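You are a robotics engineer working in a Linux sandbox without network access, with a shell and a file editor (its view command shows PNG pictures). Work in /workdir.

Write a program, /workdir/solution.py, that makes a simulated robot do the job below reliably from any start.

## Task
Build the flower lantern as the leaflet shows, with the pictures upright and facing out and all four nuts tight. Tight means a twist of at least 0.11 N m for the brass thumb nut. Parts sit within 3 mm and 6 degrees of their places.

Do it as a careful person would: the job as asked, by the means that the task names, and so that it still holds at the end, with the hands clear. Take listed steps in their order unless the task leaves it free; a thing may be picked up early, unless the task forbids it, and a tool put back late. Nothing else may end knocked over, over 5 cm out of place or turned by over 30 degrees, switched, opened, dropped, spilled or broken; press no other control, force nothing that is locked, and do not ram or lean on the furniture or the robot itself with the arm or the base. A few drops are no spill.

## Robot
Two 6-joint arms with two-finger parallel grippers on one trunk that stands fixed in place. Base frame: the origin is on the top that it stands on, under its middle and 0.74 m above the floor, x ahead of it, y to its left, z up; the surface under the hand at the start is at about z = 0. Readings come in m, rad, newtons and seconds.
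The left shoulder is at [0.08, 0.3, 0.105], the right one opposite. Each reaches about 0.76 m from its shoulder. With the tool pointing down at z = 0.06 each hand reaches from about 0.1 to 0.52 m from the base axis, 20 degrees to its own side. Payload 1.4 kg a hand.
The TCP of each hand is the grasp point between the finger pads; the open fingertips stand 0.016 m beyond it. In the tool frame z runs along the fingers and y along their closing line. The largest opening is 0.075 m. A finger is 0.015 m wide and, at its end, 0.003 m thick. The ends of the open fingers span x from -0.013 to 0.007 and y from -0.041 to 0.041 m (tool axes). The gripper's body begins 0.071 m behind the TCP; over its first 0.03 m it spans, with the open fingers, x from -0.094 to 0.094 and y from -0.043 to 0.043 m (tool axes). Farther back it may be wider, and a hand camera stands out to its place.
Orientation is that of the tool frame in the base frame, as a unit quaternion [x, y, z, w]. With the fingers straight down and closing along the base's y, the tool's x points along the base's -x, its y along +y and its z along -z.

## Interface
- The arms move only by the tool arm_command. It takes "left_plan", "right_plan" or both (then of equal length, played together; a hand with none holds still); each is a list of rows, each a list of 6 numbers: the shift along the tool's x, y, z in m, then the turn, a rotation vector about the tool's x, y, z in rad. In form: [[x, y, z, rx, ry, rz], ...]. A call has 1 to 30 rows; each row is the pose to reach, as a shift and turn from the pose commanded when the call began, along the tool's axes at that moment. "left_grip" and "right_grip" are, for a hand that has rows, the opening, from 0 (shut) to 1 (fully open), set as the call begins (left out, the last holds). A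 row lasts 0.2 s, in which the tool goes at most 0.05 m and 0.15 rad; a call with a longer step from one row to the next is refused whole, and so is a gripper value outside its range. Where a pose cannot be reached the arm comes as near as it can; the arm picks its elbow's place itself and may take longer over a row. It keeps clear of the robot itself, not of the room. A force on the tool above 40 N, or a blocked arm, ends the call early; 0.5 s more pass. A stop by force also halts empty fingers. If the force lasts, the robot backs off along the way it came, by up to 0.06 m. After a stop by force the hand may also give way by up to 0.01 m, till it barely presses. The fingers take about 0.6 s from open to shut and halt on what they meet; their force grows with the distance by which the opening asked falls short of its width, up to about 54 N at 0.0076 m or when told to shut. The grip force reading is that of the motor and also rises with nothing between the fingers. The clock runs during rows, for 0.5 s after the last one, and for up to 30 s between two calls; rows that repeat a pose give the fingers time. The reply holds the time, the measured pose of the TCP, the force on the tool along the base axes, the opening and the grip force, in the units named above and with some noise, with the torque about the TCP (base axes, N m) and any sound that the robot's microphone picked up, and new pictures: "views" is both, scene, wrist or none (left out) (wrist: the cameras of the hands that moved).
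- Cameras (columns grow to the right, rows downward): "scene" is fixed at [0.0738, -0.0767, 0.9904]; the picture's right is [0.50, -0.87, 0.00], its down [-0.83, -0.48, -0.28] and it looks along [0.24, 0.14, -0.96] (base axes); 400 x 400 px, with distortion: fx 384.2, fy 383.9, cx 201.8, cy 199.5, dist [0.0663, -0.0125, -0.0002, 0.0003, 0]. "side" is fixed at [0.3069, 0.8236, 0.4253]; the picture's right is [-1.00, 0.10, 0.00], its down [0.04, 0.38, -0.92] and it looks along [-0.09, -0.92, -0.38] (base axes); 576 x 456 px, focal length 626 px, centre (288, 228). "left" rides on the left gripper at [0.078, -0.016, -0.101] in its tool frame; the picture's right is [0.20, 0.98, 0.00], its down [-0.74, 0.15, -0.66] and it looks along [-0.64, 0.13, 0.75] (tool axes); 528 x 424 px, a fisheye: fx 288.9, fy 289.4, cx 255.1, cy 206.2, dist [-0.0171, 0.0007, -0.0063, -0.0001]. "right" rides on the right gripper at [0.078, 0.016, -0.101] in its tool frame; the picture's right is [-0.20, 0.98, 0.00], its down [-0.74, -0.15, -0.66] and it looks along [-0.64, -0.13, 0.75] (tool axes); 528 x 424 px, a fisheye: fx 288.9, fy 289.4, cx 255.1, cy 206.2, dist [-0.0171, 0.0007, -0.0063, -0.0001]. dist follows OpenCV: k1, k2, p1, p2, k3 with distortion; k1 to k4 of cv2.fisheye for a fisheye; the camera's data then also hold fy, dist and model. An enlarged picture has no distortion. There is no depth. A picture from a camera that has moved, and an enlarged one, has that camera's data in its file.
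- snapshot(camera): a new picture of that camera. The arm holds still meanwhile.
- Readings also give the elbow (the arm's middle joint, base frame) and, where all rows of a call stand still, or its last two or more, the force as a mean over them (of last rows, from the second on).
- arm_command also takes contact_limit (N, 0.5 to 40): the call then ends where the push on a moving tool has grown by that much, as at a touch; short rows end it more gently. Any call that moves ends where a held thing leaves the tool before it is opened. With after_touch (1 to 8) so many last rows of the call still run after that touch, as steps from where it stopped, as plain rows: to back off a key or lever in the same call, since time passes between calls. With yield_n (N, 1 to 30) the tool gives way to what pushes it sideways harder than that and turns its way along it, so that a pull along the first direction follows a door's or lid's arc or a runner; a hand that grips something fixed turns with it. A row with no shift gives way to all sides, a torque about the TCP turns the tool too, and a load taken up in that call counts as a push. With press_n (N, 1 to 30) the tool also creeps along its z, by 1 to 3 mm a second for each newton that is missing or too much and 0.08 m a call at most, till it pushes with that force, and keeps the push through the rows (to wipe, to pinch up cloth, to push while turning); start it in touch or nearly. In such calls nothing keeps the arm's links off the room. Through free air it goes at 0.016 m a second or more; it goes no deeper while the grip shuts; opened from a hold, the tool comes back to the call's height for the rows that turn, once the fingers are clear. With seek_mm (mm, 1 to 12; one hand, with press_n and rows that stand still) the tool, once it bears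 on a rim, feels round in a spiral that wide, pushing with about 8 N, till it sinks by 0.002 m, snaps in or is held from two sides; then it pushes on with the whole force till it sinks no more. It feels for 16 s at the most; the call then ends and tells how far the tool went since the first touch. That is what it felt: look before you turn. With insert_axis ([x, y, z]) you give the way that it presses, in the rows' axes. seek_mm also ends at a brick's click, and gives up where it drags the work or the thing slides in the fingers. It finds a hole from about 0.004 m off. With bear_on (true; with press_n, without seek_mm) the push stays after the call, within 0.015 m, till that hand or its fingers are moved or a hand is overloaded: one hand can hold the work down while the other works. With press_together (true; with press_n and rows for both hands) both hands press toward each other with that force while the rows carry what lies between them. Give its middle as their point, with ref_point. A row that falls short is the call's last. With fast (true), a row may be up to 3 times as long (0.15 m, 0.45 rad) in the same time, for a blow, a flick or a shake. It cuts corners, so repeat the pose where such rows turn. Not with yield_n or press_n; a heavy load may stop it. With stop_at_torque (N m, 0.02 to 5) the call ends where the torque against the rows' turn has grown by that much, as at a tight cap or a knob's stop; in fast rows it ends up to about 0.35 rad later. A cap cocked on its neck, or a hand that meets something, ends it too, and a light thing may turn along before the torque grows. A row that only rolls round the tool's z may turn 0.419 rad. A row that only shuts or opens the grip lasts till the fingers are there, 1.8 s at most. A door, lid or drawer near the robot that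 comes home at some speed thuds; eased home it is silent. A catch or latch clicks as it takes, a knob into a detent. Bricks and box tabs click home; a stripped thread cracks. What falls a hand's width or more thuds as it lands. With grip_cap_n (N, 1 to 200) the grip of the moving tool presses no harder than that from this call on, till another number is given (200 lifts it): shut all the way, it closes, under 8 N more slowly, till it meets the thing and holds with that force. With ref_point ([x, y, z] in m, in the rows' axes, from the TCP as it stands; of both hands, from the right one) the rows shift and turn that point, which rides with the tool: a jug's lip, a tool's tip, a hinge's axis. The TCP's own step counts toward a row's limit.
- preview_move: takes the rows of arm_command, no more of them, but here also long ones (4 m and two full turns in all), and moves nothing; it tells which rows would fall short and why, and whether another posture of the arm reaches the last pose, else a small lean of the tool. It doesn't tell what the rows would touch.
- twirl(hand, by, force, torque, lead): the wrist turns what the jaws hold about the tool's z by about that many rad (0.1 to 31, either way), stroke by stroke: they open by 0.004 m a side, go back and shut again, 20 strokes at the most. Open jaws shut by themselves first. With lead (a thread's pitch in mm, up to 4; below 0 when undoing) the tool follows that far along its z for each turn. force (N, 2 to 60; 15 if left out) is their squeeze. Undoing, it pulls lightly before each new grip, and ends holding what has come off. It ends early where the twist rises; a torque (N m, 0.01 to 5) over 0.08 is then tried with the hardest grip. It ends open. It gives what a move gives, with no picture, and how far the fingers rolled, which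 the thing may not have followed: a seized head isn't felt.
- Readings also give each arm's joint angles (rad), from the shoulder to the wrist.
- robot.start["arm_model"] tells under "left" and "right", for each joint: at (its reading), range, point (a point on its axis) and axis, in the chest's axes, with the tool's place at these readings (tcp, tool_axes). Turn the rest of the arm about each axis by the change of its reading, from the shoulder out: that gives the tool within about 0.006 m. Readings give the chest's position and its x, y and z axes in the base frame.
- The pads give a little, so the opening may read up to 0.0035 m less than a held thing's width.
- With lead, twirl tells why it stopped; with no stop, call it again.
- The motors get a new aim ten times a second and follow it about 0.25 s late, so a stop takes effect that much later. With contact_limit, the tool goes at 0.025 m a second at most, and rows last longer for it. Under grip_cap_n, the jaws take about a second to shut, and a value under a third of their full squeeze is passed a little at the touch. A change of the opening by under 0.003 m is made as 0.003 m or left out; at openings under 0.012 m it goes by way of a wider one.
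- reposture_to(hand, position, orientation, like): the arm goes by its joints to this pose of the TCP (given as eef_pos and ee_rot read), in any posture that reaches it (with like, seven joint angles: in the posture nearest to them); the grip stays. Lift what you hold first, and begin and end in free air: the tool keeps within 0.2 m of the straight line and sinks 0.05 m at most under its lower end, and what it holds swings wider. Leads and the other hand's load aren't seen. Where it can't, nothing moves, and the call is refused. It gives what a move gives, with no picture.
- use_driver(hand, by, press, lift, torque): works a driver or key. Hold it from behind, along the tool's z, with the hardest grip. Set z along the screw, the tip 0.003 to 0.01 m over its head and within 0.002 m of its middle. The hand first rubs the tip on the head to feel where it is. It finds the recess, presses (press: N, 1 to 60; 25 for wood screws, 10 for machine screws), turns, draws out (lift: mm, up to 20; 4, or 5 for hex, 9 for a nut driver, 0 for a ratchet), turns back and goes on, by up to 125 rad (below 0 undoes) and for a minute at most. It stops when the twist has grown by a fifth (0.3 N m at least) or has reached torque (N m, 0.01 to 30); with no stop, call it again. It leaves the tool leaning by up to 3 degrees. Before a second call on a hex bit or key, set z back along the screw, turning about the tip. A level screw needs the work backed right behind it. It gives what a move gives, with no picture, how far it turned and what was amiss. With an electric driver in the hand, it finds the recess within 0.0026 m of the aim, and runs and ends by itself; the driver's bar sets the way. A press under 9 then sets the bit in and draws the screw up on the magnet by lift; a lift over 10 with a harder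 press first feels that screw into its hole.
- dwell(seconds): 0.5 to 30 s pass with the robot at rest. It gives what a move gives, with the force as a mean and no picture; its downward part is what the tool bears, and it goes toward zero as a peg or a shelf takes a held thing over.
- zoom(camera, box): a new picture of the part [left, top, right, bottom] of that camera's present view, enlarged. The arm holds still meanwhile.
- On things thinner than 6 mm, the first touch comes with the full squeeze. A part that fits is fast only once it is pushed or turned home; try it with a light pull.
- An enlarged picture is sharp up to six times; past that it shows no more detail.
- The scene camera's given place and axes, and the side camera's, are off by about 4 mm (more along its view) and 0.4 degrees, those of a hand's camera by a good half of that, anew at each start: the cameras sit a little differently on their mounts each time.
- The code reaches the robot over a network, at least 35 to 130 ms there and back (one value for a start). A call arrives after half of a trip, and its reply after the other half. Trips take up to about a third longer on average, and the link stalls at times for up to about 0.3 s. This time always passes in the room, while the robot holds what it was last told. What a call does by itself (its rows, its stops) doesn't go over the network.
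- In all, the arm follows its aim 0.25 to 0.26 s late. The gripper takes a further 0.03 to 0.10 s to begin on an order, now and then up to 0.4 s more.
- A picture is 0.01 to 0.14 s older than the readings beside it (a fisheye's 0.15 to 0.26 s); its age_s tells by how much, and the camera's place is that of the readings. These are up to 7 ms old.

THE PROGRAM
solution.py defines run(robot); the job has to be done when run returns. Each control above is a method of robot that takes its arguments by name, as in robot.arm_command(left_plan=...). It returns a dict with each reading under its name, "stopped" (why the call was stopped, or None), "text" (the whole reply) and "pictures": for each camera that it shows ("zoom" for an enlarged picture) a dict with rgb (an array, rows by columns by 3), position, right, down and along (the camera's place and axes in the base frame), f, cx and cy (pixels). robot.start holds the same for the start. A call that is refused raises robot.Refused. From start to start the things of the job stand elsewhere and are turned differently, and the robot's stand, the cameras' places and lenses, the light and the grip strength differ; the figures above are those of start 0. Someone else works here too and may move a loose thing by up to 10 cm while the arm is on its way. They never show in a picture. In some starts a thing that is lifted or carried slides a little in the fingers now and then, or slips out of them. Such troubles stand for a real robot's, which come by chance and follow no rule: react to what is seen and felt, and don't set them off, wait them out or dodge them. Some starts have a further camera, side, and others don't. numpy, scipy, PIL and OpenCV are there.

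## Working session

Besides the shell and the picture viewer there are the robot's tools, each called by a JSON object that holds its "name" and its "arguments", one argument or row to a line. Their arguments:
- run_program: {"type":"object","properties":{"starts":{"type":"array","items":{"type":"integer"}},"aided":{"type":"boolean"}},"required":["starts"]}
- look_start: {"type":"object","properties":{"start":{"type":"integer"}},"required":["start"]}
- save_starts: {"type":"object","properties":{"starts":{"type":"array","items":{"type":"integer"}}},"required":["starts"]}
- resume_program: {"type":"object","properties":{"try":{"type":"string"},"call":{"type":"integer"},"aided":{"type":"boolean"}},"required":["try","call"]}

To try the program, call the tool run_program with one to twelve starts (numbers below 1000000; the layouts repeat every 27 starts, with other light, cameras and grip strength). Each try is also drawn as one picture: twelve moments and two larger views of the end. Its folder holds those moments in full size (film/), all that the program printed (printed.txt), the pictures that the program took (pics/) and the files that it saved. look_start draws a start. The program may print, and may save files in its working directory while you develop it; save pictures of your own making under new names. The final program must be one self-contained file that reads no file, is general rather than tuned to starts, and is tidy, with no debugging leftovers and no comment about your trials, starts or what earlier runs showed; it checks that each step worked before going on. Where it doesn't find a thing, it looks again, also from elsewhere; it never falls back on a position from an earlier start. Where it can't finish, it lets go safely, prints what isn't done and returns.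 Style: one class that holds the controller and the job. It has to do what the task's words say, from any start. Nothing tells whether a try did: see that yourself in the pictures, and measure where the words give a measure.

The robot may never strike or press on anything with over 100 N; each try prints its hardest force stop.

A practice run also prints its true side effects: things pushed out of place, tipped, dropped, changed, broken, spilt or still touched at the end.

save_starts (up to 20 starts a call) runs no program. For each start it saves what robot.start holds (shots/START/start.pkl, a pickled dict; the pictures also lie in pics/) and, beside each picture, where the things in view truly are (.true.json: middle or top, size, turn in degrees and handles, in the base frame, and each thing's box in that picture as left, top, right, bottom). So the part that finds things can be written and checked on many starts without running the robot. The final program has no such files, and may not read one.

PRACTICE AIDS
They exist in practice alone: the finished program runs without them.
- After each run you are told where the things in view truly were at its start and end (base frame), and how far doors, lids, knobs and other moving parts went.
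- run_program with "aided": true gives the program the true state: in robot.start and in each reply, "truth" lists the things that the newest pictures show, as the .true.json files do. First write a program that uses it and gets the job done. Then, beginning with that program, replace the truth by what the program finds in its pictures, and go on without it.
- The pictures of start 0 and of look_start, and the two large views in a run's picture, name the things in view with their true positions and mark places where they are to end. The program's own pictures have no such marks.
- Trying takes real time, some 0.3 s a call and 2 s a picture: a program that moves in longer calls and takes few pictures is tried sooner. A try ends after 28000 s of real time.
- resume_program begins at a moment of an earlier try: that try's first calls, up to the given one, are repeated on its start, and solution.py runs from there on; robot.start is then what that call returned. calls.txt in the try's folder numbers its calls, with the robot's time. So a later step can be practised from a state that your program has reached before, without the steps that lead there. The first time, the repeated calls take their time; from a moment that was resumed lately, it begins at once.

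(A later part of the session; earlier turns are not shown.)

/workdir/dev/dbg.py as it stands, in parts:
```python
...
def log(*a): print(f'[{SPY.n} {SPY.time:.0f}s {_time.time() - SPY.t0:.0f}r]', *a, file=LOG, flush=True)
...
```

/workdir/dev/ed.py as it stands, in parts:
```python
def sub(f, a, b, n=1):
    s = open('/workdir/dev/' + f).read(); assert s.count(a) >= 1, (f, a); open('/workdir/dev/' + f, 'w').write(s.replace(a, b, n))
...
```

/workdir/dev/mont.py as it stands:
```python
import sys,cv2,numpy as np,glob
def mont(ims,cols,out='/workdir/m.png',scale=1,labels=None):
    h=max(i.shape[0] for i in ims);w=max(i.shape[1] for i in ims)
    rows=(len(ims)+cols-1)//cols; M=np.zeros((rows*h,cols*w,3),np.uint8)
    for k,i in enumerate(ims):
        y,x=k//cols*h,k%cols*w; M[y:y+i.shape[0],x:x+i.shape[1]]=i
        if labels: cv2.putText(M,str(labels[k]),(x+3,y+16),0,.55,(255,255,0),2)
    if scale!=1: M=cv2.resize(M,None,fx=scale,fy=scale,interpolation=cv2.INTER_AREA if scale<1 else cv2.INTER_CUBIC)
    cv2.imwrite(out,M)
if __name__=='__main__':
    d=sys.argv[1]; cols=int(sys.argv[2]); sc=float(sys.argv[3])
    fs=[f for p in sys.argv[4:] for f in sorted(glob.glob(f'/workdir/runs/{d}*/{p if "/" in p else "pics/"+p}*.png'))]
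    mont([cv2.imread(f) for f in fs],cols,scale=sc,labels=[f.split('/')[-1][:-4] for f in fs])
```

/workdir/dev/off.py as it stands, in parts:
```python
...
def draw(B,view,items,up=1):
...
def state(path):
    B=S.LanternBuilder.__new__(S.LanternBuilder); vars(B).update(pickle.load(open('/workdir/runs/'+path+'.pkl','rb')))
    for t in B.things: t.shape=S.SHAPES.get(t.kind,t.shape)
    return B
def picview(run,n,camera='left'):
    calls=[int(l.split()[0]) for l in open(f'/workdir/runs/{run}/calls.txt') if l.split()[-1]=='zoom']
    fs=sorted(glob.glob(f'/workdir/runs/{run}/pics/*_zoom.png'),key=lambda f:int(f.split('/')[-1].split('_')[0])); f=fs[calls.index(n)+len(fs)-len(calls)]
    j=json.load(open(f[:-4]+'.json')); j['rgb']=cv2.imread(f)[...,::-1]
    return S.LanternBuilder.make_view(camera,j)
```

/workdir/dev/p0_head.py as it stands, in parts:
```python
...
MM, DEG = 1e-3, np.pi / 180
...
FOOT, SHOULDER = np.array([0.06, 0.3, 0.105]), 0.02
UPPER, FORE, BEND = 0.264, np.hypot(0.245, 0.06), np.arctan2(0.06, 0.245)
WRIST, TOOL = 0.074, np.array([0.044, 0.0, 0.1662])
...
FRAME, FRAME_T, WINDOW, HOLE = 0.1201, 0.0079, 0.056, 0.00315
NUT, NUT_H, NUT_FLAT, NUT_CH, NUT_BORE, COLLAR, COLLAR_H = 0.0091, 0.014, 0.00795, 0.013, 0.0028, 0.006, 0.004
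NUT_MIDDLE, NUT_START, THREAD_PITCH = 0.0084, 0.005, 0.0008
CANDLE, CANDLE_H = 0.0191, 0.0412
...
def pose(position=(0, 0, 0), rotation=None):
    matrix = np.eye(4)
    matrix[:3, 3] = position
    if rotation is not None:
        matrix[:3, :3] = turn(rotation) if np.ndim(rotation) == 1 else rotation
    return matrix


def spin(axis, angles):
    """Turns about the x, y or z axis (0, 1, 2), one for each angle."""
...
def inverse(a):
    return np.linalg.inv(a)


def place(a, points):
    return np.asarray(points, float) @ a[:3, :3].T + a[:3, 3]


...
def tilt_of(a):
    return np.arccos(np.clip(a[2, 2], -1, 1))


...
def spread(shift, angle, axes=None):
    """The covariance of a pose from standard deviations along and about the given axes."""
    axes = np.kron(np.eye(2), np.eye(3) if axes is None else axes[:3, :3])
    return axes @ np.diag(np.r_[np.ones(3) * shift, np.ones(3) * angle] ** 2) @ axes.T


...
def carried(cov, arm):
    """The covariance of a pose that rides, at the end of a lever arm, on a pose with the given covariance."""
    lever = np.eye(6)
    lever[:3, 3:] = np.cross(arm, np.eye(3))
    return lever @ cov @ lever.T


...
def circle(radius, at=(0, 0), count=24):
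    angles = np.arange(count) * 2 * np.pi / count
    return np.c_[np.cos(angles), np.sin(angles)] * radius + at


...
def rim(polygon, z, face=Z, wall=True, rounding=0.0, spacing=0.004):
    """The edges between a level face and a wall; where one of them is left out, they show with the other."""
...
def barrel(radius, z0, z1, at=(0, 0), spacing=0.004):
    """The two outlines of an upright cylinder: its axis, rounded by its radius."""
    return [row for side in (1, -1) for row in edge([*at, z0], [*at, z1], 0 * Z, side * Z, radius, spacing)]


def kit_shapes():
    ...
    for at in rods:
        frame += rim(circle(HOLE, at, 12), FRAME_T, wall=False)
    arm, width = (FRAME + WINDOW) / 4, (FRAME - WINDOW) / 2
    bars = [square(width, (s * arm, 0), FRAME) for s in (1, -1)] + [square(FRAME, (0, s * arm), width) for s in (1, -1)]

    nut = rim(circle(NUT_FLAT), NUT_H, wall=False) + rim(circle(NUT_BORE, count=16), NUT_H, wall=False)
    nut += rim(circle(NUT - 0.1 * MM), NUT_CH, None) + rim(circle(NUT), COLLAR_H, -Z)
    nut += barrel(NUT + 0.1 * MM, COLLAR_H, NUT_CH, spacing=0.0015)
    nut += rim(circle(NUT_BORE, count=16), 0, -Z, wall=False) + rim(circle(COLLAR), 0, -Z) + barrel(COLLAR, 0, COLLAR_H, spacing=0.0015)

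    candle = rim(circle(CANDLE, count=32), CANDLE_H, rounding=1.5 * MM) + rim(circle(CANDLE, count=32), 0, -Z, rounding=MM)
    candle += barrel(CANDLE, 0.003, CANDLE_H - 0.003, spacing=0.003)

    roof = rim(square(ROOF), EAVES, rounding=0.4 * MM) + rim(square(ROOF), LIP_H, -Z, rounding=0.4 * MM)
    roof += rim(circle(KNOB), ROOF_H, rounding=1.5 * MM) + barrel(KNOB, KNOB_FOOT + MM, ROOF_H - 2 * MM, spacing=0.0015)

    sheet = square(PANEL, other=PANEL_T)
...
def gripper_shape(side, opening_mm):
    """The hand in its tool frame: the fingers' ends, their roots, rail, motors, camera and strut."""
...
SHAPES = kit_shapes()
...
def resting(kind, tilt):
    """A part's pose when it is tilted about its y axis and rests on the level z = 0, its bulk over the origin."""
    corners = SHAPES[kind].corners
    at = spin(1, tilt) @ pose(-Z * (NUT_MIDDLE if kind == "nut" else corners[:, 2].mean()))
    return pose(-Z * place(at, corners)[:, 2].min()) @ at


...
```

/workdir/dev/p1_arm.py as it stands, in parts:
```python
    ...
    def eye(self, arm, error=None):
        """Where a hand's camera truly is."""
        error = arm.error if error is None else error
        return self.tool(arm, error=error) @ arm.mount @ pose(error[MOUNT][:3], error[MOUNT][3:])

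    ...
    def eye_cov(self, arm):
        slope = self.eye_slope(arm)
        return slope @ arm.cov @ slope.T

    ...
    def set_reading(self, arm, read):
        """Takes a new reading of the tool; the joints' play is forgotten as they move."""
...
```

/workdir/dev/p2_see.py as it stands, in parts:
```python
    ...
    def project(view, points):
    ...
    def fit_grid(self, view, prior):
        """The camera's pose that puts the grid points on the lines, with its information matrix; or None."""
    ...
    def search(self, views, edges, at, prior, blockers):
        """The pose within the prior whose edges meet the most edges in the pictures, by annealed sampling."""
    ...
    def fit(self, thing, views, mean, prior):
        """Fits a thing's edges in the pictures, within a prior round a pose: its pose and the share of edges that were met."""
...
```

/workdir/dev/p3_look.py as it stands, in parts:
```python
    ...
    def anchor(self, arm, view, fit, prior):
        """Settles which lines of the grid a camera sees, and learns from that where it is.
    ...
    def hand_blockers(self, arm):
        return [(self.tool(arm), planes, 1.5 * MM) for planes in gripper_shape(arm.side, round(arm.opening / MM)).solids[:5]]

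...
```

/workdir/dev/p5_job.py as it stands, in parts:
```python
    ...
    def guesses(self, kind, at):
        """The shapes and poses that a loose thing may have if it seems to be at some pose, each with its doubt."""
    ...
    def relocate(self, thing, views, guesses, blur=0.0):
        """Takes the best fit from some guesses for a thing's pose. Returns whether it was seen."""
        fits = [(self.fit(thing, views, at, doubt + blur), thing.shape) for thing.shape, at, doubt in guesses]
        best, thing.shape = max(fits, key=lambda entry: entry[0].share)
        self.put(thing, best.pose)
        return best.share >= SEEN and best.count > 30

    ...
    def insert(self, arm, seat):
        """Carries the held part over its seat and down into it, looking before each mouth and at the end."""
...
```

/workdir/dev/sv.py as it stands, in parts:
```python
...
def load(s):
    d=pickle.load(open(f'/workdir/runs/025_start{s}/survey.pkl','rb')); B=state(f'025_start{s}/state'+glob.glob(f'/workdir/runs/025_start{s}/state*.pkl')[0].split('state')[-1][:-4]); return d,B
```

{"name": "run_program", "arguments": {
  "starts": [128],
  "aided": true
}}

```text
start 128: the program ran to its end; ended at 61 s after 705 calls; force stops 0; side effects: none; picture: runs/028_start128/film.png
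truly, at the start (base frame, m): lantern base middle [0.365, 0.1, 0.077], turned -90.0 degrees; battery candle middle [0.475, 0.042, 0.04], turned -15.0 degrees; grooved corner post middle [0.269, 0.225, 0.06], turned -90.0 degrees; grooved corner post middle [0.333, 0.225, 0.06], turned -90.0 degrees; grooved corner post middle [0.397, 0.225, 0.06], turned -90.0 degrees; grooved corner post middle [0.461, 0.225, 0.06], turned -90.0 degrees; flower panel middle [0.272, 0.325, 0.056], turned -90.0 degrees; flower panel middle [0.336, 0.325, 0.056], turned -90.0 degrees; flower panel middle [0.4, 0.325, 0.056], turned -90.0 degrees; flower panel middle [0.464, 0.325, 0.056], turned -90.0 degrees; lantern top frame middle [0.449, -0.163, 0.017], turned 88.0 degrees; lantern roof middle [0.207, -0.082, 0.026], turned -11.0 degrees; brass thumb nut middle [0.442, -0.064, 0.016], turned 135.0 degrees; brass thumb nut middle [0.299, -0.146, 0.016], turned 7.0 degrees; brass thumb nut middle [0.258, 0.018, 0.016], turned -114.0 degrees; brass thumb nut middle [0.287, -0.247, 0.007], turned -3.0 degrees
truly, at the end (base frame, m): lantern base middle [0.365, 0.1, 0.077], turned -90.0 degrees; battery candle middle [0.475, 0.042, 0.04], turned -15.0 degrees; grooved corner post middle [0.269, 0.225, 0.06], turned -90.0 degrees; grooved corner post middle [0.333, 0.225, 0.06], turned -90.0 degrees; grooved corner post middle [0.397, 0.225, 0.06], turned -90.0 degrees; grooved corner post middle [0.461, 0.225, 0.06], turned -90.0 degrees; flower panel middle [0.272, 0.325, 0.056], turned -90.0 degrees; flower panel middle [0.336, 0.325, 0.056], turned -90.0 degrees; flower panel middle [0.4, 0.325, 0.056], turned -90.0 degrees; flower panel middle [0.464, 0.325, 0.056], turned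 -90.0 degrees; lantern top frame middle [0.449, -0.163, 0.017], turned 88.0 degrees; lantern roof middle [0.207, -0.082, 0.026], turned -11.0 degrees; brass thumb nut middle [0.442, -0.064, 0.016], turned 135.0 degrees; brass thumb nut middle [0.299, -0.146, 0.016], turned 7.0 degrees; brass thumb nut middle [0.258, 0.018, 0.016], turned -114.0 degrees; brass thumb nut middle [0.287, -0.247, 0.007], turned -3.0 degrees
time_s: 12.3
left_eef_pos: [0.1301, 0.481, 0.2833]
left_ee_rot: [-0.538, 0.78, 0.183, 0.261]
left_contact_force: [0.6, 0.6, 1.0]
left_torque: [0.0, 0.03, 0.03]
left_opening: 0.0751
left_finger_force: 0.1
left_joint angles: [-1.192, -0.499, 0.0, 1.599, 1.395, 1.585, 0.012]
left_elbow: [0.0209, 0.201, 0.3371]
right_eef_pos: [0.3342, -0.3003, 0.2935]
right_ee_rot: [-0.005, 0.933, 0.001, 0.36]
right_contact_force: [-0.4, 0.0, -0.7]
right_torque: [0.04, 0.01, 0.02]
right_opening: 0.0751
right_finger_force: 0.0
right_joint angles: [-0.005, -0.312, 0.0, 1.511, 1.206, 1.56, -0.014]
right_elbow: [-0.001, -0.3001, 0.356]
right joints allow a turn about the tool's z of: [2.094, -2.094]
chest position: [-0.0001, -0.0, 0.1051]
chest axes: [[1.0, 0.0, 0.0], [0.0, 1.0, 0.0], [0.0, 0.0, 1.0]]
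700 74.1731960773468
```

```bash
cd /workdir/dev; python3 - <<'EOF'
import pickle,collections,re
o=pickle.load(open('/workdir/runs/028_start128/preview.pkl','rb'))
c=collections.Counter(re.sub(r'[-\d.]+','#',r['text']) for q,t,r in o)
for k,n in c.most_common(12): print(n,k[:600],'\n')
print(o[0][2].keys())
EOF
```

```text
592 every row is in reach 

74 right hand would fall short: row # (row #: the arm would meet the robot's body; short by # m and # rad; no clear posture reaches the last pose from here; it does with the tool turned by [#, #, #] rad about the base axes) 

26 right hand would fall short: row # (row #: the arm would meet the robot's body; short by # m and # rad; no clear posture reaches the last pose from here) 

3 right hand would fall short: row # (row #: the arm would meet the robot's body; short by # m and # rad; another posture of the arm reaches the last pose) 

2 right hand would fall short: row # (row #: joint # at its end (# is at the shoulder); short by # m and # rad; another posture of the arm reaches the last pose) 

1 right hand would fall short: row # (row #: joint # at its end (# is at the shoulder); short by # m and # rad; no clear posture reaches the last pose from here) 

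1 right hand would fall short: row # (row #: joint # at its end (# is at the shoulder); short by # m and # rad; no clear posture reaches the last pose from here; it does with the tool turned by [#, #, #] rad about the base axes) 

1 right hand would fall short: row # (row #: joint #, # at its end (# is at the shoulder); short by # m and # rad; another posture of the arm reaches the last pose) 

dict_keys(['stopped', 'text', 'every row is in reach', 'truth'])
```

```bash
cd /workdir/dev; cat > t26.py <<'EOF'
from off import *
import re
o=pickle.load(open('/workdir/runs/028_start128/preview.pkl','rb'))
arm=types.SimpleNamespace(side=-1.)
def links(q):
    s=arm.side; a=pose(FOOT*[1,s,1])@spin(2,-s*q[0])@pose(X*SHOULDER); b=a@spin(1,q[1])@pose(Z*UPPER); c=b@spin(1,q[2]-BEND)@pose(Z*FORE); d=c@spin(1,q[3]+BEND)@pose(Z*WRIST)
    return a[:3,3],b[:3,3],c[:3,3],d[:3,3]
def seg(p,a,b):
    t=np.clip((p-a)@(b-a)/((b-a)@(b-a)),0,1); return np.linalg.norm(p-a-t[:,None]*(b-a),axis=1).min()
G=gripper_shape(-1.,75)
cam=np.array([[0.087,0.018,-0.112]])
rows=[]
for q,t,r in o:
    if 'at its end' in r['text']: continue
    bad='body' in r['text']; a,b,c,d=links(q); foot=np.array([.06,-.3,0])
    pc=place(t,cam); pb=place(t,[[-0.044,0,-0.1],[-0.044,0,-0.166]]); pf=place(t,[[0,0,0],[-0.09,0.04,-0.07],[-0.09,-0.04,-0.07]])
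    m=re.search(r'short by ([\d.]+) m and ([\d.]+)',r['text'])
    rows.append([bad,float(m[1]) if m else 0,float(m[2]) if m else 0,seg(pc,foot,foot+Z*.06),seg(pc,a,a+1e-6),seg(pc,a,b),seg(pc,b,c),seg(pb,a,b),seg(pb,foot,a),seg(pf,a,b),seg(pf,foot,a),seg(np.array([c,d]),a,b),np.linalg.norm(pc[0,:2]),pc[0,2],*q])
R=np.array(rows); np.set_printoptions(precision=3)
names='cam-foot cam-sh cam-upper cam-fore body-upper body-col fing-upper fing-col wrist-upper cam-pole camz'.split()
for i,n in enumerate(names): print(n,'min among ok',R[R[:,0]==0,3+i].min().round(3), np.sort(R[R[:,0]==0,3+i])[1:4])
lim=R[R[:,0]==0,3:14].min(0)
un=R[(R[:,0]==1)&(R[:,3:14]>=lim).all(1)]
print(len(un),'unexplained of',R[:,0].sum()); print(names); print(un[:40,1:])
print([(n,int(((R[:,3+i]<lim[i])).sum())) for i,n in enumerate(names)])
EOF
python3 t26.py
```

```text
cam-foot min among ok 0.089 [0.093 0.098 0.098]
cam-sh min among ok 0.062 [0.063 0.064 0.067]
cam-upper min among ok 0.058 [0.062 0.063 0.063]
cam-fore min among ok 0.102 [0.107 0.107 0.107]
body-upper min among ok 0.098 [0.112 0.113 0.114]
body-col min among ok 0.098 [0.112 0.113 0.114]
fing-upper min among ok 0.071 [0.074 0.077 0.085]
fing-col min among ok 0.067 [0.073 0.076 0.085]
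wrist-upper min among ok 0.104 [0.125 0.125 0.127]
cam-pole min among ok 0.072 [0.073 0.091 0.095]
camz min among ok 0.026 [0.027 0.029 0.03 ]
42 unexplained of 103.0
['cam-foot', 'cam-sh', 'cam-upper', 'cam-fore', 'body-upper', 'body-col', 'fing-upper', 'fing-col', 'wrist-upper', 'cam-pole', 'camz']
[[ 0.015  0.052  0.094  0.065  0.064  0.176  0.132  0.132  0.13   0.113  0.15   0.285  0.123 -0.45  -0.483  2.598  0.938  1.604  0.359]
 [ 0.081  0.541  0.135  0.107  0.106  0.174  0.125  0.125  0.132  0.116  0.147  0.299  0.14   1.525 -0.398  2.587  1.009  1.645 -0.917]
 [ 0.039  0.227  0.143  0.097  0.062  0.143  0.17   0.171  0.119  0.11   0.194  0.254  0.178  1.357  0.029  2.312  1.204  1.706 -0.305]
 [ 0.046  0.436  0.235  0.206  0.206  0.155  0.118  0.118  0.098  0.083  0.118  0.488  0.16  -1.375 -0.44   2.769  0.761  1.076  1.68 ]
 [ 0.028  0.035  0.162  0.153  0.153  0.209  0.111  0.111  0.106  0.109  0.13   0.148  0.049  1.372 -0.417  2.602  1.243  2.377  1.957]
 [ 0.023  0.07   0.131  0.112  0.112  0.203  0.106  0.106  0.12   0.111  0.13   0.226  0.1    0.231 -0.774  2.637  1.089  2.01   1.148]
 [ 0.015  0.087  0.133  0.129  0.129  0.211  0.116  0.116  0.116  0.116  0.129  0.36   0.048  0.485 -0.479  2.657  1.024  0.865 -1.664]
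 [ 0.025  0.14   0.204  0.167  0.144  0.152  0.11   0.11   0.091  0.091  0.15   0.254  0.216 -0.344 -0.475  2.477  1.377  1.295  0.843]
 [ 0.018  0.017  0.102  0.081  0.081  0.192  0.115  0.115  0.123  0.114  0.138  0.384  0.111 -0.875 -0.729  2.615  1.046  1.242 -0.99 ]
 [ 0.079  0.593  0.167  0.15   0.15   0.202  0.104  0.104  0.084  0.084  0.132  0.335  0.088  0.933 -0.516  2.612  1.149  1.175 -1.834]
 [ 0.012  0.087  0.192  0.159  0.149  0.159  0.126  0.126  0.119  0.118  0.152  0.407  0.178 -1.307 -0.239  2.536  1.119  1.232  0.868]
 [ 0.018  0.122  0.165  0.139  0.139  0.196  0.118  0.118  0.105  0.105  0.148  0.393  0.128  0.609 -0.574  2.548  1.148  1.328 -1.485]
 [ 0.009  0.035  0.138  0.107  0.102  0.171  0.122  0.122  0.107  0.095  0.152  0.255  0.154 -0.269 -0.496  2.539  1.116  1.558  0.63 ]
 [ 0.017  0.07   0.118  0.077  0.06   0.158  0.136  0.136  0.111  0.1    0.164  0.354  0.161  0.355 -0.361  2.487  1.114  1.627 -0.511]
 [ 0.096  0.105  0.109  0.106  0.106  0.203  0.116  0.116  0.151  0.15   0.116  0.205  0.056  1.394 -0.795  2.778  0.754  2.1    0.868]
 [ 0.021  0.175  0.219  0.186  0.18   0.153  0.147  0.147  0.119  0.116  0.158  0.27   0.181  1.523 -0.23   2.568  0.915  2.087 -1.346]
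 [ 0.043  0.175  0.122  0.108  0.108  0.2    0.104  0.104  0.112  0.112  0.125  0.418  0.09  -0.065 -0.662  2.669  1.043  1.189 -1.329]
 [ 0.026  0.157  0.147  0.102  0.067  0.14   0.15   0.15   0.112  0.1    0.178  0.272  0.181  1.368  0.033  2.39   1.215  1.817 -0.422]
 [ 0.037  0.157  0.192  0.164  0.163  0.162  0.099  0.099  0.091  0.08   0.116  0.203  0.158  0.116 -0.41   2.716  0.993  1.183  1.172]
 [ 0.015  0.017  0.133  0.108  0.108  0.212  0.123  0.125  0.114  0.114  0.149  0.419  0.104 -1.361 -0.579  2.471  1.418  0.849 -1.822]
 [ 0.02   0.087  0.106  0.088  0.088  0.199  0.113  0.113  0.126  0.118  0.135  0.395  0.1    0.065 -0.729  2.624  1.059  1.132 -1.152]
 [ 0.01   0.087  0.179  0.149  0.145  0.166  0.147  0.147  0.137  0.135  0.164  0.291  0.155  1.44  -0.187  2.537  0.95   1.875 -1.08 ]
 [ 0.053  0.436  0.171  0.143  0.141  0.168  0.111  0.111  0.1    0.096  0.131  0.283  0.152  1.657 -0.409  2.655  0.997  1.836 -1.199]
 [ 0.011  0.087  0.184  0.155  0.151  0.155  0.118  0.118  0.106  0.092  0.127  0.377  0.16   0.93  -0.286  2.701  0.89   2.07  -1.24 ]
 [ 0.013  0.087  0.174  0.149  0.149  0.207  0.124  0.127  0.11   0.11   0.153  0.346  0.11  -0.142 -0.53   2.44   1.457  2.234  1.926]
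 [ 0.011  0.052  0.136  0.094  0.074  0.155  0.165  0.165  0.122  0.102  0.188  0.37   0.158 -1.021  0.075  2.371  1.127  1.47   0.215]
 [ 0.013  0.105  0.243  0.203  0.166  0.142  0.197  0.201  0.174  0.174  0.212  0.201  0.221  1.74   0.006  2.204  1.229  2.026 -0.96 ]
 [ 0.004  0.017  0.167  0.13   0.12   0.17   0.138  0.138  0.101  0.101  0.172  0.407  0.185  0.223 -0.579  2.402  1.279  1.505 -1.023]
 [ 0.035  0.192  0.179  0.152  0.15   0.169  0.103  0.103  0.101  0.097  0.126  0.303  0.153 -0.564 -0.411  2.666  1.038  1.309  1.04 ]
 [ 0.012  0.052  0.133  0.11   0.11   0.193  0.119  0.119  0.121  0.113  0.144  0.302  0.122 -0.55  -0.68   2.593  1.046  1.805  0.898]
 [ 0.027  0.122  0.146  0.112  0.102  0.162  0.12   0.12   0.114  0.103  0.151  0.4    0.166  0.21  -0.416  2.538  1.138  1.704 -0.843]
 [ 0.021  0.052  0.15   0.12   0.12   0.205  0.123  0.123  0.098  0.097  0.155  0.43   0.134 -0.997 -0.662  2.445  1.399  1.056 -1.653]
 [ 0.027  0.209  0.173  0.138  0.122  0.148  0.116  0.116  0.106  0.1    0.14   0.307  0.181  1.457 -0.238  2.595  1.097  2.017 -0.927]
 [ 0.03   0.175  0.134  0.105  0.105  0.205  0.118  0.118  0.095  0.094  0.15   0.392  0.13   0.277 -0.722  2.472  1.395  1.017 -1.578]
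 [ 0.034  0.105  0.153  0.126  0.126  0.188  0.113  0.113  0.108  0.108  0.145  0.437  0.139 -0.406 -0.603  2.564  1.138  1.437 -1.263]
 [ 0.026  0.052  0.161  0.14   0.14   0.193  0.119  0.119  0.126  0.122  0.14   0.168  0.113  0.593 -0.551  2.621  0.991  1.75   1.145]
 [ 0.005  0.017  0.11   0.072  0.066  0.168  0.139  0.139  0.123  0.115  0.164  0.33   0.147  0.944 -0.463  2.509  1.046  1.537 -0.597]
 [ 0.013  0.07   0.193  0.16   0.16   0.194  0.129  0.129  0.097  0.097  0.165  0.248  0.171 -0.011 -0.652  2.42   1.322  1.778  1.325]
 [ 0.018  0.105  0.191  0.159  0.159  0.199  0.118  0.12   0.087  0.09   0.158  0.467  0.156 -0.4   -0.619  2.411  1.467  1.244 -1.923]
 [ 0.008  0.07   0.183  0.139  0.083  0.122  0.136  0.137  0.096  0.095  0.17   0.31   0.221  1.148 -0.121  2.375  1.385  1.897 -0.534]]
[('cam-foot', 32), ('cam-sh', 26), ('cam-upper', 25), ('cam-fore', 0), ('body-upper', 25), ('body-col', 25), ('fing-upper', 13), ('fing-col', 14), ('wrist-upper', 15), ('cam-pole', 0), ('camz', 0)]
```

```bash
cd /workdir/dev; cat > t26.py <<'EOF'
from off import *
import re
from scipy.optimize import minimize, differential_evolution
o=pickle.load(open('/workdir/runs/028_start128/preview.pkl','rb'))
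o=[x for x in o if 'at its end' not in x[2]['text']]
arm=types.SimpleNamespace(side=-1.)
q=np.array([x[0] for x in o]); T=np.array([x[1] for x in o]); bad=np.array(['body' in x[2]['text'] for x in o])
short=np.array([float(m[1]) if (m:=re.search(r'short by ([\d.]+) m',x[2]['text'])) else 0 for x in o])
for lo in np.arange(1.6,3.0,0.1):
    s=(q[:,2]>lo)&(q[:,2]<=lo+.1); print(round(lo,1),s.sum(),bad[s].sum())
s=-1.
A=pose(FOOT*[1,s,1])@spin(2,-s*q[:,0])@pose(X*SHOULDER); Bp=A@spin(1,q[:,1])@pose(Z*UPPER)
a,b=A[:,:3,3],Bp[:,:3,3]; foot=np.tile([.06,-.3,0],(len(q),1))
def seg(p,a,b):
    t=np.clip(((p-a)*(b-a)).sum(-1)/((b-a)**2).sum(-1),0,1); return np.linalg.norm(p-a-t[:,None]*(b-a),axis=1)
pts=dict(cam=[.087,.018,-.112],boom=[.03,.008,-.118],tip=[0,0,0],f1=[-.02,.05,-.03],f2=[-.02,-.05,-.03],c1=[0,.05,-.07],c2=[0,-.05,-.07],c3=[-.085,.05,-.07],c4=[-.085,-.05,-.07],mot=[-.044,0,-.11],wr=[-.044,0,-.166])
D={}
for n,p in pts.items():
    w=T[:,:3,:3]@np.array(p)+T[:,:3,3]
    D[n+'-col']=seg(w,foot,foot+Z*.105); D[n+'-up']=seg(w,a,b); D[n+'-sh']=np.linalg.norm(w-a,axis=1)
for n,d in D.items(): print(n,np.sort(d[~bad])[:4].round(3),int((d<d[~bad].min()).sum()))
M=np.array(list(D.values())).T; lim=M[~bad].min(0)
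for extra in (0,.005,.01,.02):
    pred=(M<lim+extra).any(1); print(extra,'missed',(bad&~pred).sum(),short[bad&~pred],'false',(~bad&pred).sum())
EOF
python3 t26.py
```

```text
1.6 19 0
1.7 35 0
1.8 54 0
1.9 56 0
2.0 82 0
2.1 83 0
2.2 58 1
2.3 70 8
2.4 68 13
2.5 64 23
2.6 35 26
2.7 30 21
2.8 9 9
2.9 2 2
cam-col [0.07 0.07 0.08 0.08] 32
cam-up [0.06 0.06 0.06 0.06] 25
cam-sh [0.06 0.06 0.06 0.07] 26
boom-col [0.08 0.08 0.1  0.11] 15
boom-up [0.06 0.07 0.09 0.09] 14
boom-sh [0.06 0.07 0.09 0.09] 14
tip-col [0.1  0.1  0.11 0.11] 4
tip-up [0.09 0.09 0.09 0.1 ] 0
tip-sh [0.09 0.09 0.09 0.1 ] 0
f1-col [0.08 0.08 0.08 0.09] 14
f1-up [0.06 0.06 0.07 0.07] 5
f1-sh [0.06 0.06 0.07 0.07] 5
f2-col [0.08 0.08 0.1  0.1 ] 13
f2-up [0.07 0.08 0.08 0.08] 10
f2-sh [0.07 0.08 0.08 0.08] 10
c1-col [0.08 0.08 0.09 0.1 ] 24
c1-up [0.06 0.07 0.07 0.07] 19
c1-sh [0.06 0.07 0.07 0.08] 19
c2-col [0.07 0.07 0.08 0.08] 11
c2-up [0.06 0.06 0.06 0.06] 14
c2-sh [0.06 0.06 0.06 0.06] 13
c3-col [0.08 0.08 0.09 0.1 ] 6
c3-up [0.06 0.07 0.08 0.08] 5
c3-sh [0.06 0.07 0.08 0.08] 5
c4-col [0.08 0.1  0.1  0.11] 10
c4-up [0.07 0.09 0.09 0.1 ] 9
c4-sh [0.07 0.09 0.09 0.1 ] 9
mot-col [0.11 0.13 0.13 0.13] 24
mot-up [0.1  0.11 0.11 0.12] 23
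mot-sh [0.1  0.11 0.11 0.12] 23
wr-col [0.12 0.14 0.14 0.14] 15
wr-up [0.1  0.12 0.12 0.13] 15
wr-sh [0.1  0.12 0.12 0.13] 15
0 missed 17 [0.04 0.05 0.1  0.01 0.01 0.02 0.17 0.1  0.02 0.03 0.01 0.01 0.12 0.01 0.01 0.   0.01] false 0
0.005 missed 9 [0.17 0.1  0.02 0.03 0.01 0.01 0.12 0.01 0.01] false 17
0.01 missed 6 [0.17 0.1  0.02 0.01 0.01 0.01] false 32
0.02 missed 3 [0.02 0.01 0.01] false 59
```

```bash
cd /workdir/dev; cat >> t26.py <<'EOF'
print('-----')
def dist(p):
    w=T[:,:3,:3]@np.array(p)+T[:,:3,3]; return np.minimum(seg(w,foot,foot+Z*.105),seg(w,a,b))
def margin(x): return np.min([dist([.087,.018,-.112])-x[0],dist([x[1],0,x[2]])-x[3]],axis=0)
def loss(x):
    m=margin(x); return 6*np.maximum(m[bad]+.002,0).clip(0,.02).sum()+np.maximum(-m[~bad],0).sum()
r=differential_evolution(loss,[(.05,.12),(-.08,0.02),(-.2,0),(.08,.18)],seed=1,tol=1e-4); print(np.round(r.x*1e3))
for x in (r.x,[.08,-.03,-.07,.125],[.075,-.03,-.07,.12]):
    m=margin(x); print('missed',np.round(m[bad&(m>0)]*1e3),np.round(short[bad&(m>0)]*1e3),'false',(~bad&(m<0)).sum()); print(q[bad&(m>0)])
EOF
python3 t26.py | sed -n '/-----/,$p'
```

```text
-----
[  69.  -25. -121.  138.]
missed [12.  7.  5. 57.  2.] [21. 10. 11. 13.  4.] false 35
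[[ 1.52 -0.23  2.57  0.92  2.09 -1.35]
 [ 1.44 -0.19  2.54  0.95  1.87 -1.08]
 [-1.02  0.07  2.37  1.13  1.47  0.22]
 [ 1.74  0.01  2.2   1.23  2.03 -0.96]
 [ 0.22 -0.58  2.4   1.28  1.5  -1.02]]
missed [10.  6. 26. 19.  0.  1. 63.] [ 46. 168.  21.  10.  11. 119.  13.] false 36
[[-1.37 -0.44  2.77  0.76  1.08  1.68]
 [ 1.2  -0.78  2.92  0.15  1.59  0.02]
 [ 1.52 -0.23  2.57  0.92  2.09 -1.35]
 [ 1.44 -0.19  2.54  0.95  1.87 -1.08]
 [ 0.93 -0.29  2.7   0.89  2.07 -1.24]
 [-1.02 -0.78  2.83  0.63  0.87 -0.92]
 [ 1.74  0.01  2.2   1.23  2.03 -0.96]]
missed [15.  1. 11.  3. 31. 24.  5.  6. 68.] [ 46. 105. 168.  96.  21.  10.  11. 119.  13.] false 25
[[-1.37 -0.44  2.77  0.76  1.08  1.68]
 [ 0.63 -0.67  2.79  0.38  1.26 -0.39]
 [ 1.2  -0.78  2.92  0.15  1.59  0.02]
 [ 1.39 -0.79  2.78  0.75  2.1   0.87]
 [ 1.52 -0.23  2.57  0.92  2.09 -1.35]
 [ 1.44 -0.19  2.54  0.95  1.87 -1.08]
 [ 0.93 -0.29  2.7   0.89  2.07 -1.24]
 [-1.02 -0.78  2.83  0.63  0.87 -0.92]
 [ 1.74  0.01  2.2   1.23  2.03 -0.96]]
```

```bash
cd /workdir/runs; python3 - <<'EOF'
import re,glob
for f in sorted(glob.glob('027_*/log.txt')):
    L=open(f).read().split('\n')
    for i,l in enumerate(L):
        if 'RELOCATED' in l and ('nut[' in l or 'roof[' in l or 'candle[' in l or 'post[' in l):
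            j=i-1; sh=[]
            while ' fit ' in L[j]: sh.insert(0,L[j].split('share ')[1]); j-=1
            if 'start128' in f and 'nut' in l and 545<int(l[1:].split()[0])<900: continue
            if 'post[' in l and '110' not in f: continue
            print(f[9:12],l.split('] ')[0].split()[0],l.split('RELOCATED ')[1].split('[')[0],l.split('tilt')[1],'|',', '.join(sh[:4]),'| max rest',max([float(x.split()[0]) for x in sh[2:]] or [0]))
EOF
```

```text
108 [34 True candle  0.0/0 | 0.82 222, 0.26 156, 0.28 156, 0.12 216 | max rest 0.36
108 [365 True nut  0.0/0 | 0.89 168, 0.44 194, 0.29 184, 0.31 178 | max rest 0.43
108 [451 True nut  0.0/0 | 0.84 166, 0.49 192, 0.27 114, 0.22 104 | max rest 0.42
108 [520 True nut  0.0/0 | 0.87 170, 0.45 194, 0.36 184, 0.35 104 | max rest 0.48
108 [617 True nut  0.0/0 | 0.84 166, 0.4 192, 0.28 104, 0.21 104 | max rest 0.43
108 [703 True roof  0.6/0 | 0.76 143, 0.83 143, 0.21 145, 0.27 142 | max rest 0.27
110 [34 True candle  0.0/0 | 0.79 222, 0.31 232, 0.12 232, 0.28 158 | max rest 0.35
110 [64 True post  0.0/0 | 0.92 268, 0.39 364, 0.38 256 | max rest 0.38
110 [123 True post  0.0/0 | 0.83 268, 0.4 260, 0.31 364 | max rest 0.31
110 [160 True post  0.0/0 | 0.85 268, 0.49 261, 0.35 364 | max rest 0.35
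110 [203 True post  0.0/0 | 0.83 268, 0.47 268, 0.39 364 | max rest 0.39
116 [31 True candle  0.0/0 | 0.79 222, 0.21 156, 0.3 158, 0.15 220 | max rest 0.31
116 [354 True nut  0.0/0 | 0.89 166, 0.48 192, 0.4 184, 0.31 178 | max rest 0.43
116 [481 True nut  0.0/0 | 0.84 166, 0.44 192, 0.35 188, 0.36 104 | max rest 0.44
116 [589 True nut  0.0/0 | 0.83 166, 0.42 192, 0.38 184, 0.34 104 | max rest 0.4
116 [751 True nut  0.0/0 | 0.79 166, 0.47 192, 0.42 190, 0.32 186 | max rest 0.42
116 [839 True roof  10.8/11 | 0.66 234, 0.82 234, 0.25 272, 0.29 238 | max rest 0.29
118 [34 True candle  0.0/0 | 0.84 220, 0.06 232, 0.31 160, 0.18 224 | max rest 0.32
118 [388 True nut  180.0/180 | 0.47 87, 0.59 97, 0.37 52, 0.37 90 | max rest 0.47
118 [409 True nut  0.0/0 | 0.84 170, 0.42 194, 0.42 188, 0.29 104 | max rest 0.43
118 [490 True nut  0.0/0 | 0.79 166, 0.44 192, 0.42 188, 0.25 104 | max rest 0.42
118 [556 False nut  180.0/90 | 0.16 186, 0.23 184, 0.11 192, 0.13 174 | max rest 0.14
118 [573 True nut  90.0/90 | 0.37 121, 0.36 130, 0.3 125, 0.62 107 | max rest 0.62
118 [577 True nut  90.0/90 | 0.28 176, 0.3 184, 0.16 140, 0.85 144 | max rest 0.85
118 [598 True nut  0.0/0 | 0.82 140, 0.47 188, 0.35 166, 0.33 184 | max rest 0.35
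118 [677 True nut  0.0/0 | 0.77 164, 0.45 192, 0.42 192, 0.39 188 | max rest 0.42
118 [744 False roof  5.2/0 | 0.33 280, 0.35 280, 0.07 274, 0.13 246 | max rest 0.13
118 [755 True roof  0.4/0 | 0.51 280, 0.69 280, 0.21 234, 0.34 280 | max rest 0.34
128 [34 True candle  0.0/0 | 0.84 216, 0.24 196, 0.1 160, 0.31 108 | max rest 0.34
128 [403 True nut  0.0/0 | 0.85 170, 0.42 194, 0.34 188, 0.38 104 | max rest 0.43
128 [522 True nut  0.0/180 | 0.61 93, 0.6 97, 0.48 106, 0.34 99 | max rest 0.48
128 [526 True nut  180.0/180 | 0.55 174, 0.71 188, 0.34 194, 0.39 192 | max rest 0.39
128 [530 True nut  180.0/180 | 0.37 91, 0.65 92, 0.44 101, 0.28 100 | max rest 0.48
128 [915 False nut  0.0/180 | 0.0 0, 0.0 0, 0.0 0, 0.0 0 | max rest 0.0
128 [953 True nut  180.0/180 | 0.34 86, 0.74 86, 0.23 96, 0.31 52 | max rest 0.31
128 [982 True nut  180.0/180 | 0.54 143, 0.72 160, 0.43 164, 0.38 153 | max rest 0.44
128 [1024 True nut  180.0/180 | 0.31 75, 0.83 72, 0.24 92, 0.42 48 | max rest 0.42
128 [1053 True nut  180.0/180 | 0.44 54, 0.79 47, 0.27 71, 0.35 62 | max rest 0.47
128 [1154 True nut  0.0/0 | 0.82 125, 0.24 130, 0.37 84, 0.28 144 | max rest 0.37
128 [1209 False nut  90.0/90 | 0.13 107, 0.12 133, 0.21 112, 0.06 100 | max rest 0.21
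130 [56 True candle  0.0/0 | 0.82 216, 0.23 232, 0.29 156, 0.06 156 | max rest 0.29
130 [516 True nut  0.0/0 | 0.85 168, 0.44 194, 0.39 186, 0.33 132 | max rest 0.45
130 [620 True nut  90.0/90 | 0.42 164, 0.43 192, 0.42 178, 0.37 178 | max rest 0.73
130 [645 True nut  90.0/90 | 0.34 186, 0.3 184, 0.4 170, 0.29 182 | max rest 0.86
130 [668 True nut  0.0/0 | 0.93 166, 0.43 192, 0.37 186, 0.38 192 | max rest 0.43
130 [892 True nut  0.0/0 | 0.87 170, 0.46 194, 0.39 192, 0.32 184 | max rest 0.42
130 [975 True nut  0.0/0 | 0.86 174, 0.38 194, 0.36 192, 0.44 166 | max rest 0.44
130 [1139 True roof  1.2/0 | 0.44 209, 0.66 210, 0.28 203, 0.34 185 | max rest 0.34
130 [1165 True roof  10.6/11 | 0.63 189, 0.75 204, 0.26 213, 0.56 183 | max rest 0.56
130 [1194 True roof  11.3/11 | 0.62 197, 0.75 195, 0.28 186, 0.27 163 | max rest 0.28
130 [1244 True roof  9.9/10 | 0.59 262, 0.62 260, 0.28 261, 0.24 262 | max rest 0.28
130 [1427 True roof  14.3/15 | 0.68 219, 0.69 219, 0.25 226, 0.32 198 | max rest 0.32
130 [1456 True roof  0.4/0 | 0.55 212, 0.62 212, 0.28 246, 0.29 224 | max rest 0.29
```

```bash
cd /workdir/dev; cat > t27.py <<'EOF'
from off import *
B=state('027_start128/state527'); arm=B.arms['right']; nut=[t for t in B.things if t.kind=='nut' and t.pose[2,2]<0][0]
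ims=[]
for st,n in (('523',522),('527',526),('548',530)):
    B=state(f'027_start128/state{st}'); arm=B.arms['right']
    v=picview('027_start128',n,'right'); B.set_reading(arm,v.read@inverse(arm.mount)); v.pose=B.eye(arm)
    nut.shape=SHAPES['nut']; B.things=[nut]
    f=B.fit(nut,[v],pose([.29,-.239,0])@resting('nut',np.pi),spread(2*MM,.3*DEG)); print(f.share,f.count,f.pose[:3,3]*1e3)
    im=draw(B,v,[(nut.shape.edges,f.pose,[(f.pose,p,-.8*MM) for p in nut.shape.solids])],3)
    c=(v.size-B.project(v,place(f.pose,Z*.007)))*3; c=c.astype(int); ims.append(im[c[1]-400:c[1]+400,c[0]-350:c[0]+350])
mont(ims,3,scale=.75)
EOF
python3 t27.py
```

```text
0.6288659793814433 97 [ 289.14 -238.01   14.64]
0.648936170212766 94 [ 289.46 -238.69   14.52]Traceback (most recent call last):
  File "/workdir/dev/t27.py", line 5, in <module>
    B=state(f'027_start128/state{st}'); arm=B.arms['right']
  File "/workdir/dev/off.py", line 30, in state
    B=S.LanternBuilder.__new__(S.LanternBuilder); vars(B).update(pickle.load(open('/workdir/runs/'+path+'.pkl','rb')))
                                                                             ~~~~^^^^^^^^^^^^^^^^^^^^^^^^^^^^^^^^^^^
FileNotFoundError: [Errno 2] No such file or directory: '/workdir/runs/027_start128/state548.pkl'
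```

```bash
cd /workdir/dev; ls ../runs/027_start128/state5*; sed -i "s/,('548',530))/,('527',530))/" t27.py; python3 t27.py
```

```text
../runs/027_start128/state523.pkl
../runs/027_start128/state527.pkl
../runs/027_start128/state54.pkl
../runs/027_start128/state549.pkl
../runs/027_start128/state556.pkl
../runs/027_start128/state578.pkl
../runs/027_start128/state585.pkl
0.6288659793814433 97 [ 289.14 -238.01   14.64]
0.648936170212766 94 [ 289.46 -238.69   14.52]
0.6521739130434783 92 [ 289.42 -239.08   14.09]
```

View /workdir/m.png

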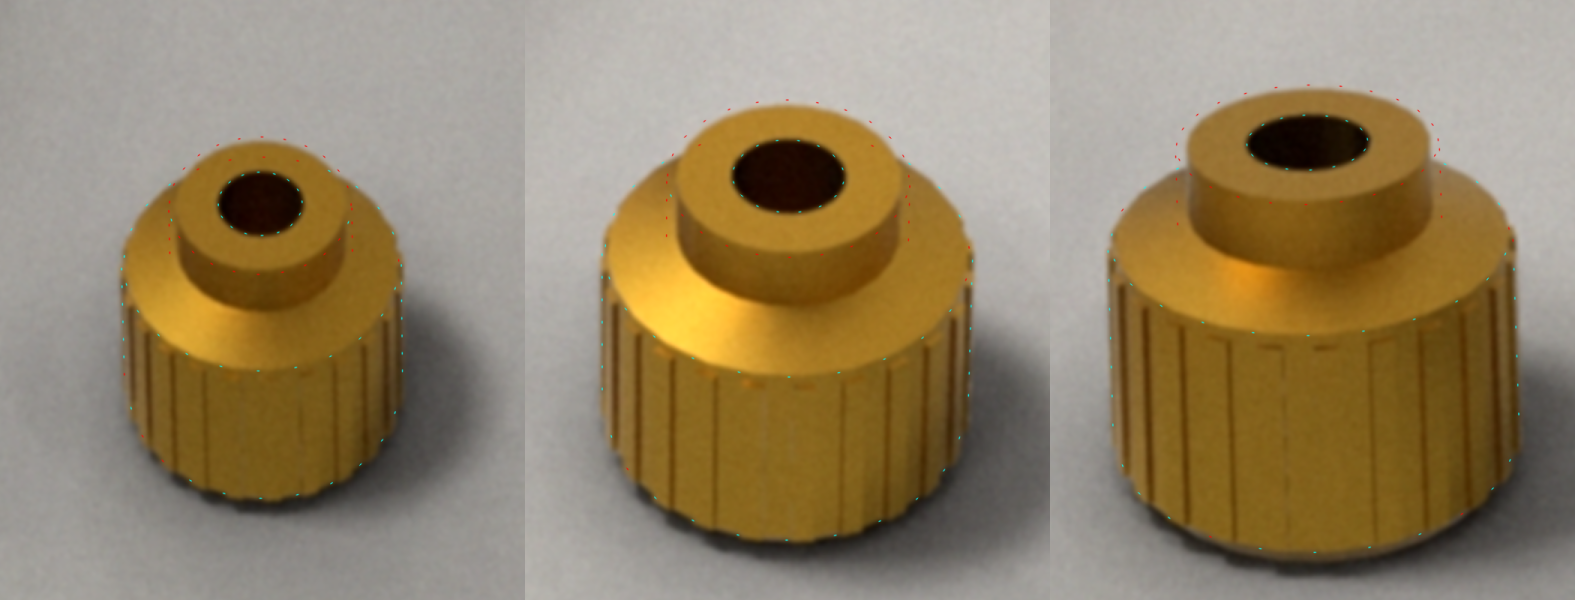

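```bash
cd /workdir/dev; cp p*_*.py bak/; cat ed.py; python3 - <<'EOF'
from ed import *
sub('p0_head.py',"0.0028, 0.006, 0.004\n","0.0028, 0.0055, 0.004\n")
sub('p0_head.py',"rim(circle(COLLAR), 0, -Z) + barrel(COLLAR, 0, COLLAR_H, spacing=0.0015)","rim(circle(COLLAR), 0, -Z) + rim(circle(COLLAR), 3 * MM, None)\n    nut += barrel(COLLAR, 0, 3 * MM, spacing=0.001)")
EOF
python3 t27.py
```

```text
def sub(f, a, b, n=1):
    s = open('/workdir/dev/' + f).read(); assert s.count(a) >= 1, (f, a); open('/workdir/dev/' + f, 'w').write(s.replace(a, b, n))
def method(f, name, text):
    "replaces a method of the class"
    import re
    s = open('/workdir/dev/' + f).read(); m = re.search(r'^(    @staticmethod\n)?    def ' + name + r'\(.*?(?=^    def |^    @|^    # ---|^\S|\Z)', s, re.S | re.M)
    tail = '\n' if m.end() < len(s) and text else ''
    open('/workdir/dev/' + f, 'w').write(s[:m.start()] + (text.strip('\n') + '\n' if text else '') + tail + s[m.end():])
0.9259259259259259 108 [ 288.67 -238.1    15.03]
0.9166666666666666 108 [ 289.19 -238.81   14.72]
0.9711538461538461 104 [ 289.18 -239.15   14.18]
```

```bash
cd /workdir/dev; grep -B7 "^\[744 .*RELOC" ../runs/027_start118/log.txt | cut -c1-130; grep -E "FOUND roof|RELOCATED .* roof" ../runs/027_start118/log.txt; cat > t28.py <<'EOF'
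from off import *
import re
ims=[]
for run,n in (('118',744),('118',755),('108',703),('116',839),('130',1139),('130',1165)):
    sts=sorted(int(re.search(r'state(\d+)',f)[1]) for f in glob.glob(f'/workdir/runs/027_start{run}/state*.pkl')); st=max(s for s in sts if s<n)
    B=state(f'027_start{run}/state{st}'); roof=[t for t in B.things if t.kind=='roof'][0]
    name=[l for l in open(f'/workdir/runs/027_start{run}/log.txt') if 'INSTALL roof' in l][0].split()[6]; arm=B.arms[name]
    vs=[picview(f'027_start{run}',k,name) for k in (n-1,n)]; B.set_reading(arm,vs[0].read@inverse(arm.mount)); arm.opening=.028
    vs[0].pose=B.eye(arm); prior=B.eye_cov(arm)+spread(.1*MM,.03*DEG); g=B.fit_grid(vs[0],prior)
    if g: B.anchor(arm,vs[0],g,prior)
    for v in vs: v.pose,v.hand=B.eye(arm),B.hand_blockers(arm)
    before=roof.pose; ok=B.relocate(roof,vs,B.guesses('roof',before),carried(B.eye_cov(arm),(before-B.eye(arm))[:3,3])); f=B.fit(roof,vs,roof.pose,spread(.3*MM,.3*DEG))
    print(run,n,ok,round(f.share,2),before[:3,3]*1e3,roof.pose[:3,3]*1e3,tilt_of(before)/DEG,tilt_of(roof.pose)/DEG)
    ims.append(draw(B,vs[1],[(roof.shape.edges,roof.pose,[(roof.pose,p,-.8*MM) for p in roof.shape.solids]+vs[1].hand)]))
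mont(ims,3,scale=1)
EOF
python3 t28.py
```

```text
[741 1076s 2227r] STATE saved {'arm_command': 1794, 'snapshot': 3, 'zoom': 263} cpu 122
[741 1076s 2227r] == INSTALL roof right at [ 286.94 -475.74    9.41] lean 10 cost 0.6
[744 1080s 2231r]    grid right [ 0.01  0.07 -0.21]mm [-0.11  0.05 -0.02]deg 1.0 sd [ 0.1   0.13  0.12]
[744 1080s 2232r]    fit roof loose [ 0.8  -6.78  0.  ]mm [ 0.  -0.  -2.6]deg share 0.33 280
[744 1080s 2232r]    fit roof loose [ 1.78 -8.5  -4.43]mm [-4.23  1.77 -3.91]deg share 0.35 280
[744 1080s 2232r]    fit roof loose [ 2.78  6.84 -0.23]mm [-7.3   6.54 -3.01]deg share 0.07 274
[744 1080s 2232r]    fit roof loose [-1.95 -2.88 -0.13]mm [ 0.78 -6.58 -7.65]deg share 0.13 246
[744 1080s 2232r] RELOCATED False roof[ 289 -484    5]t5 T[-58.6  15.5  -4.6] tilt 5.2/0
[28 36s 71r] FOUND roof[ 287 -476    9]t1 T[ 2.9 -1.5 -0.1] tilt 0.6/0
[744 1080s 2232r] RELOCATED False roof[ 289 -484    5]t5 T[-58.6  15.5  -4.6] tilt 5.2/0
[752 1090s 2243r] FOUND roof[ 351 -499   10]t2 T[ 2.8 -1.  -0. ] tilt 1.6/0
[755 1093s 2248r] RELOCATED True roof[ 351 -500    9]t0 T[ 3.3 -1.8 -0.1] tilt 0.4/0
118 744 False 0.35 [ 286.94 -475.74    9.41] [ 287.71 -482.53    9.41] 0.6473368092493631 0.6453708931389796
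118 755 True 0.68 [ 351.19 -499.39    9.5 ] [ 351.41 -499.7     9.24] 1.6496024772983804 0.29091540255990556
108 703 True 0.83 [ 88.   -68.47   0.13] [ 88.07 -68.18   0.41] 0.010486595000537603 0.6060616240674752
116 839 True 0.82 [ 253.21 -564.99    5.34] [ 252.94 -567.6     6.52] 9.563082045397621 10.738652958493573
130 1139 True 0.64 [ 242.1  -396.68   10.63] [ 240.39 -400.08   10.04] 3.659383801367578 1.1601139681354928
130 1165 True 0.75 [ 216.32 -412.97    5.46] [ 215.41 -411.56    7.58] 12.113806990261788 10.747485620314093
```

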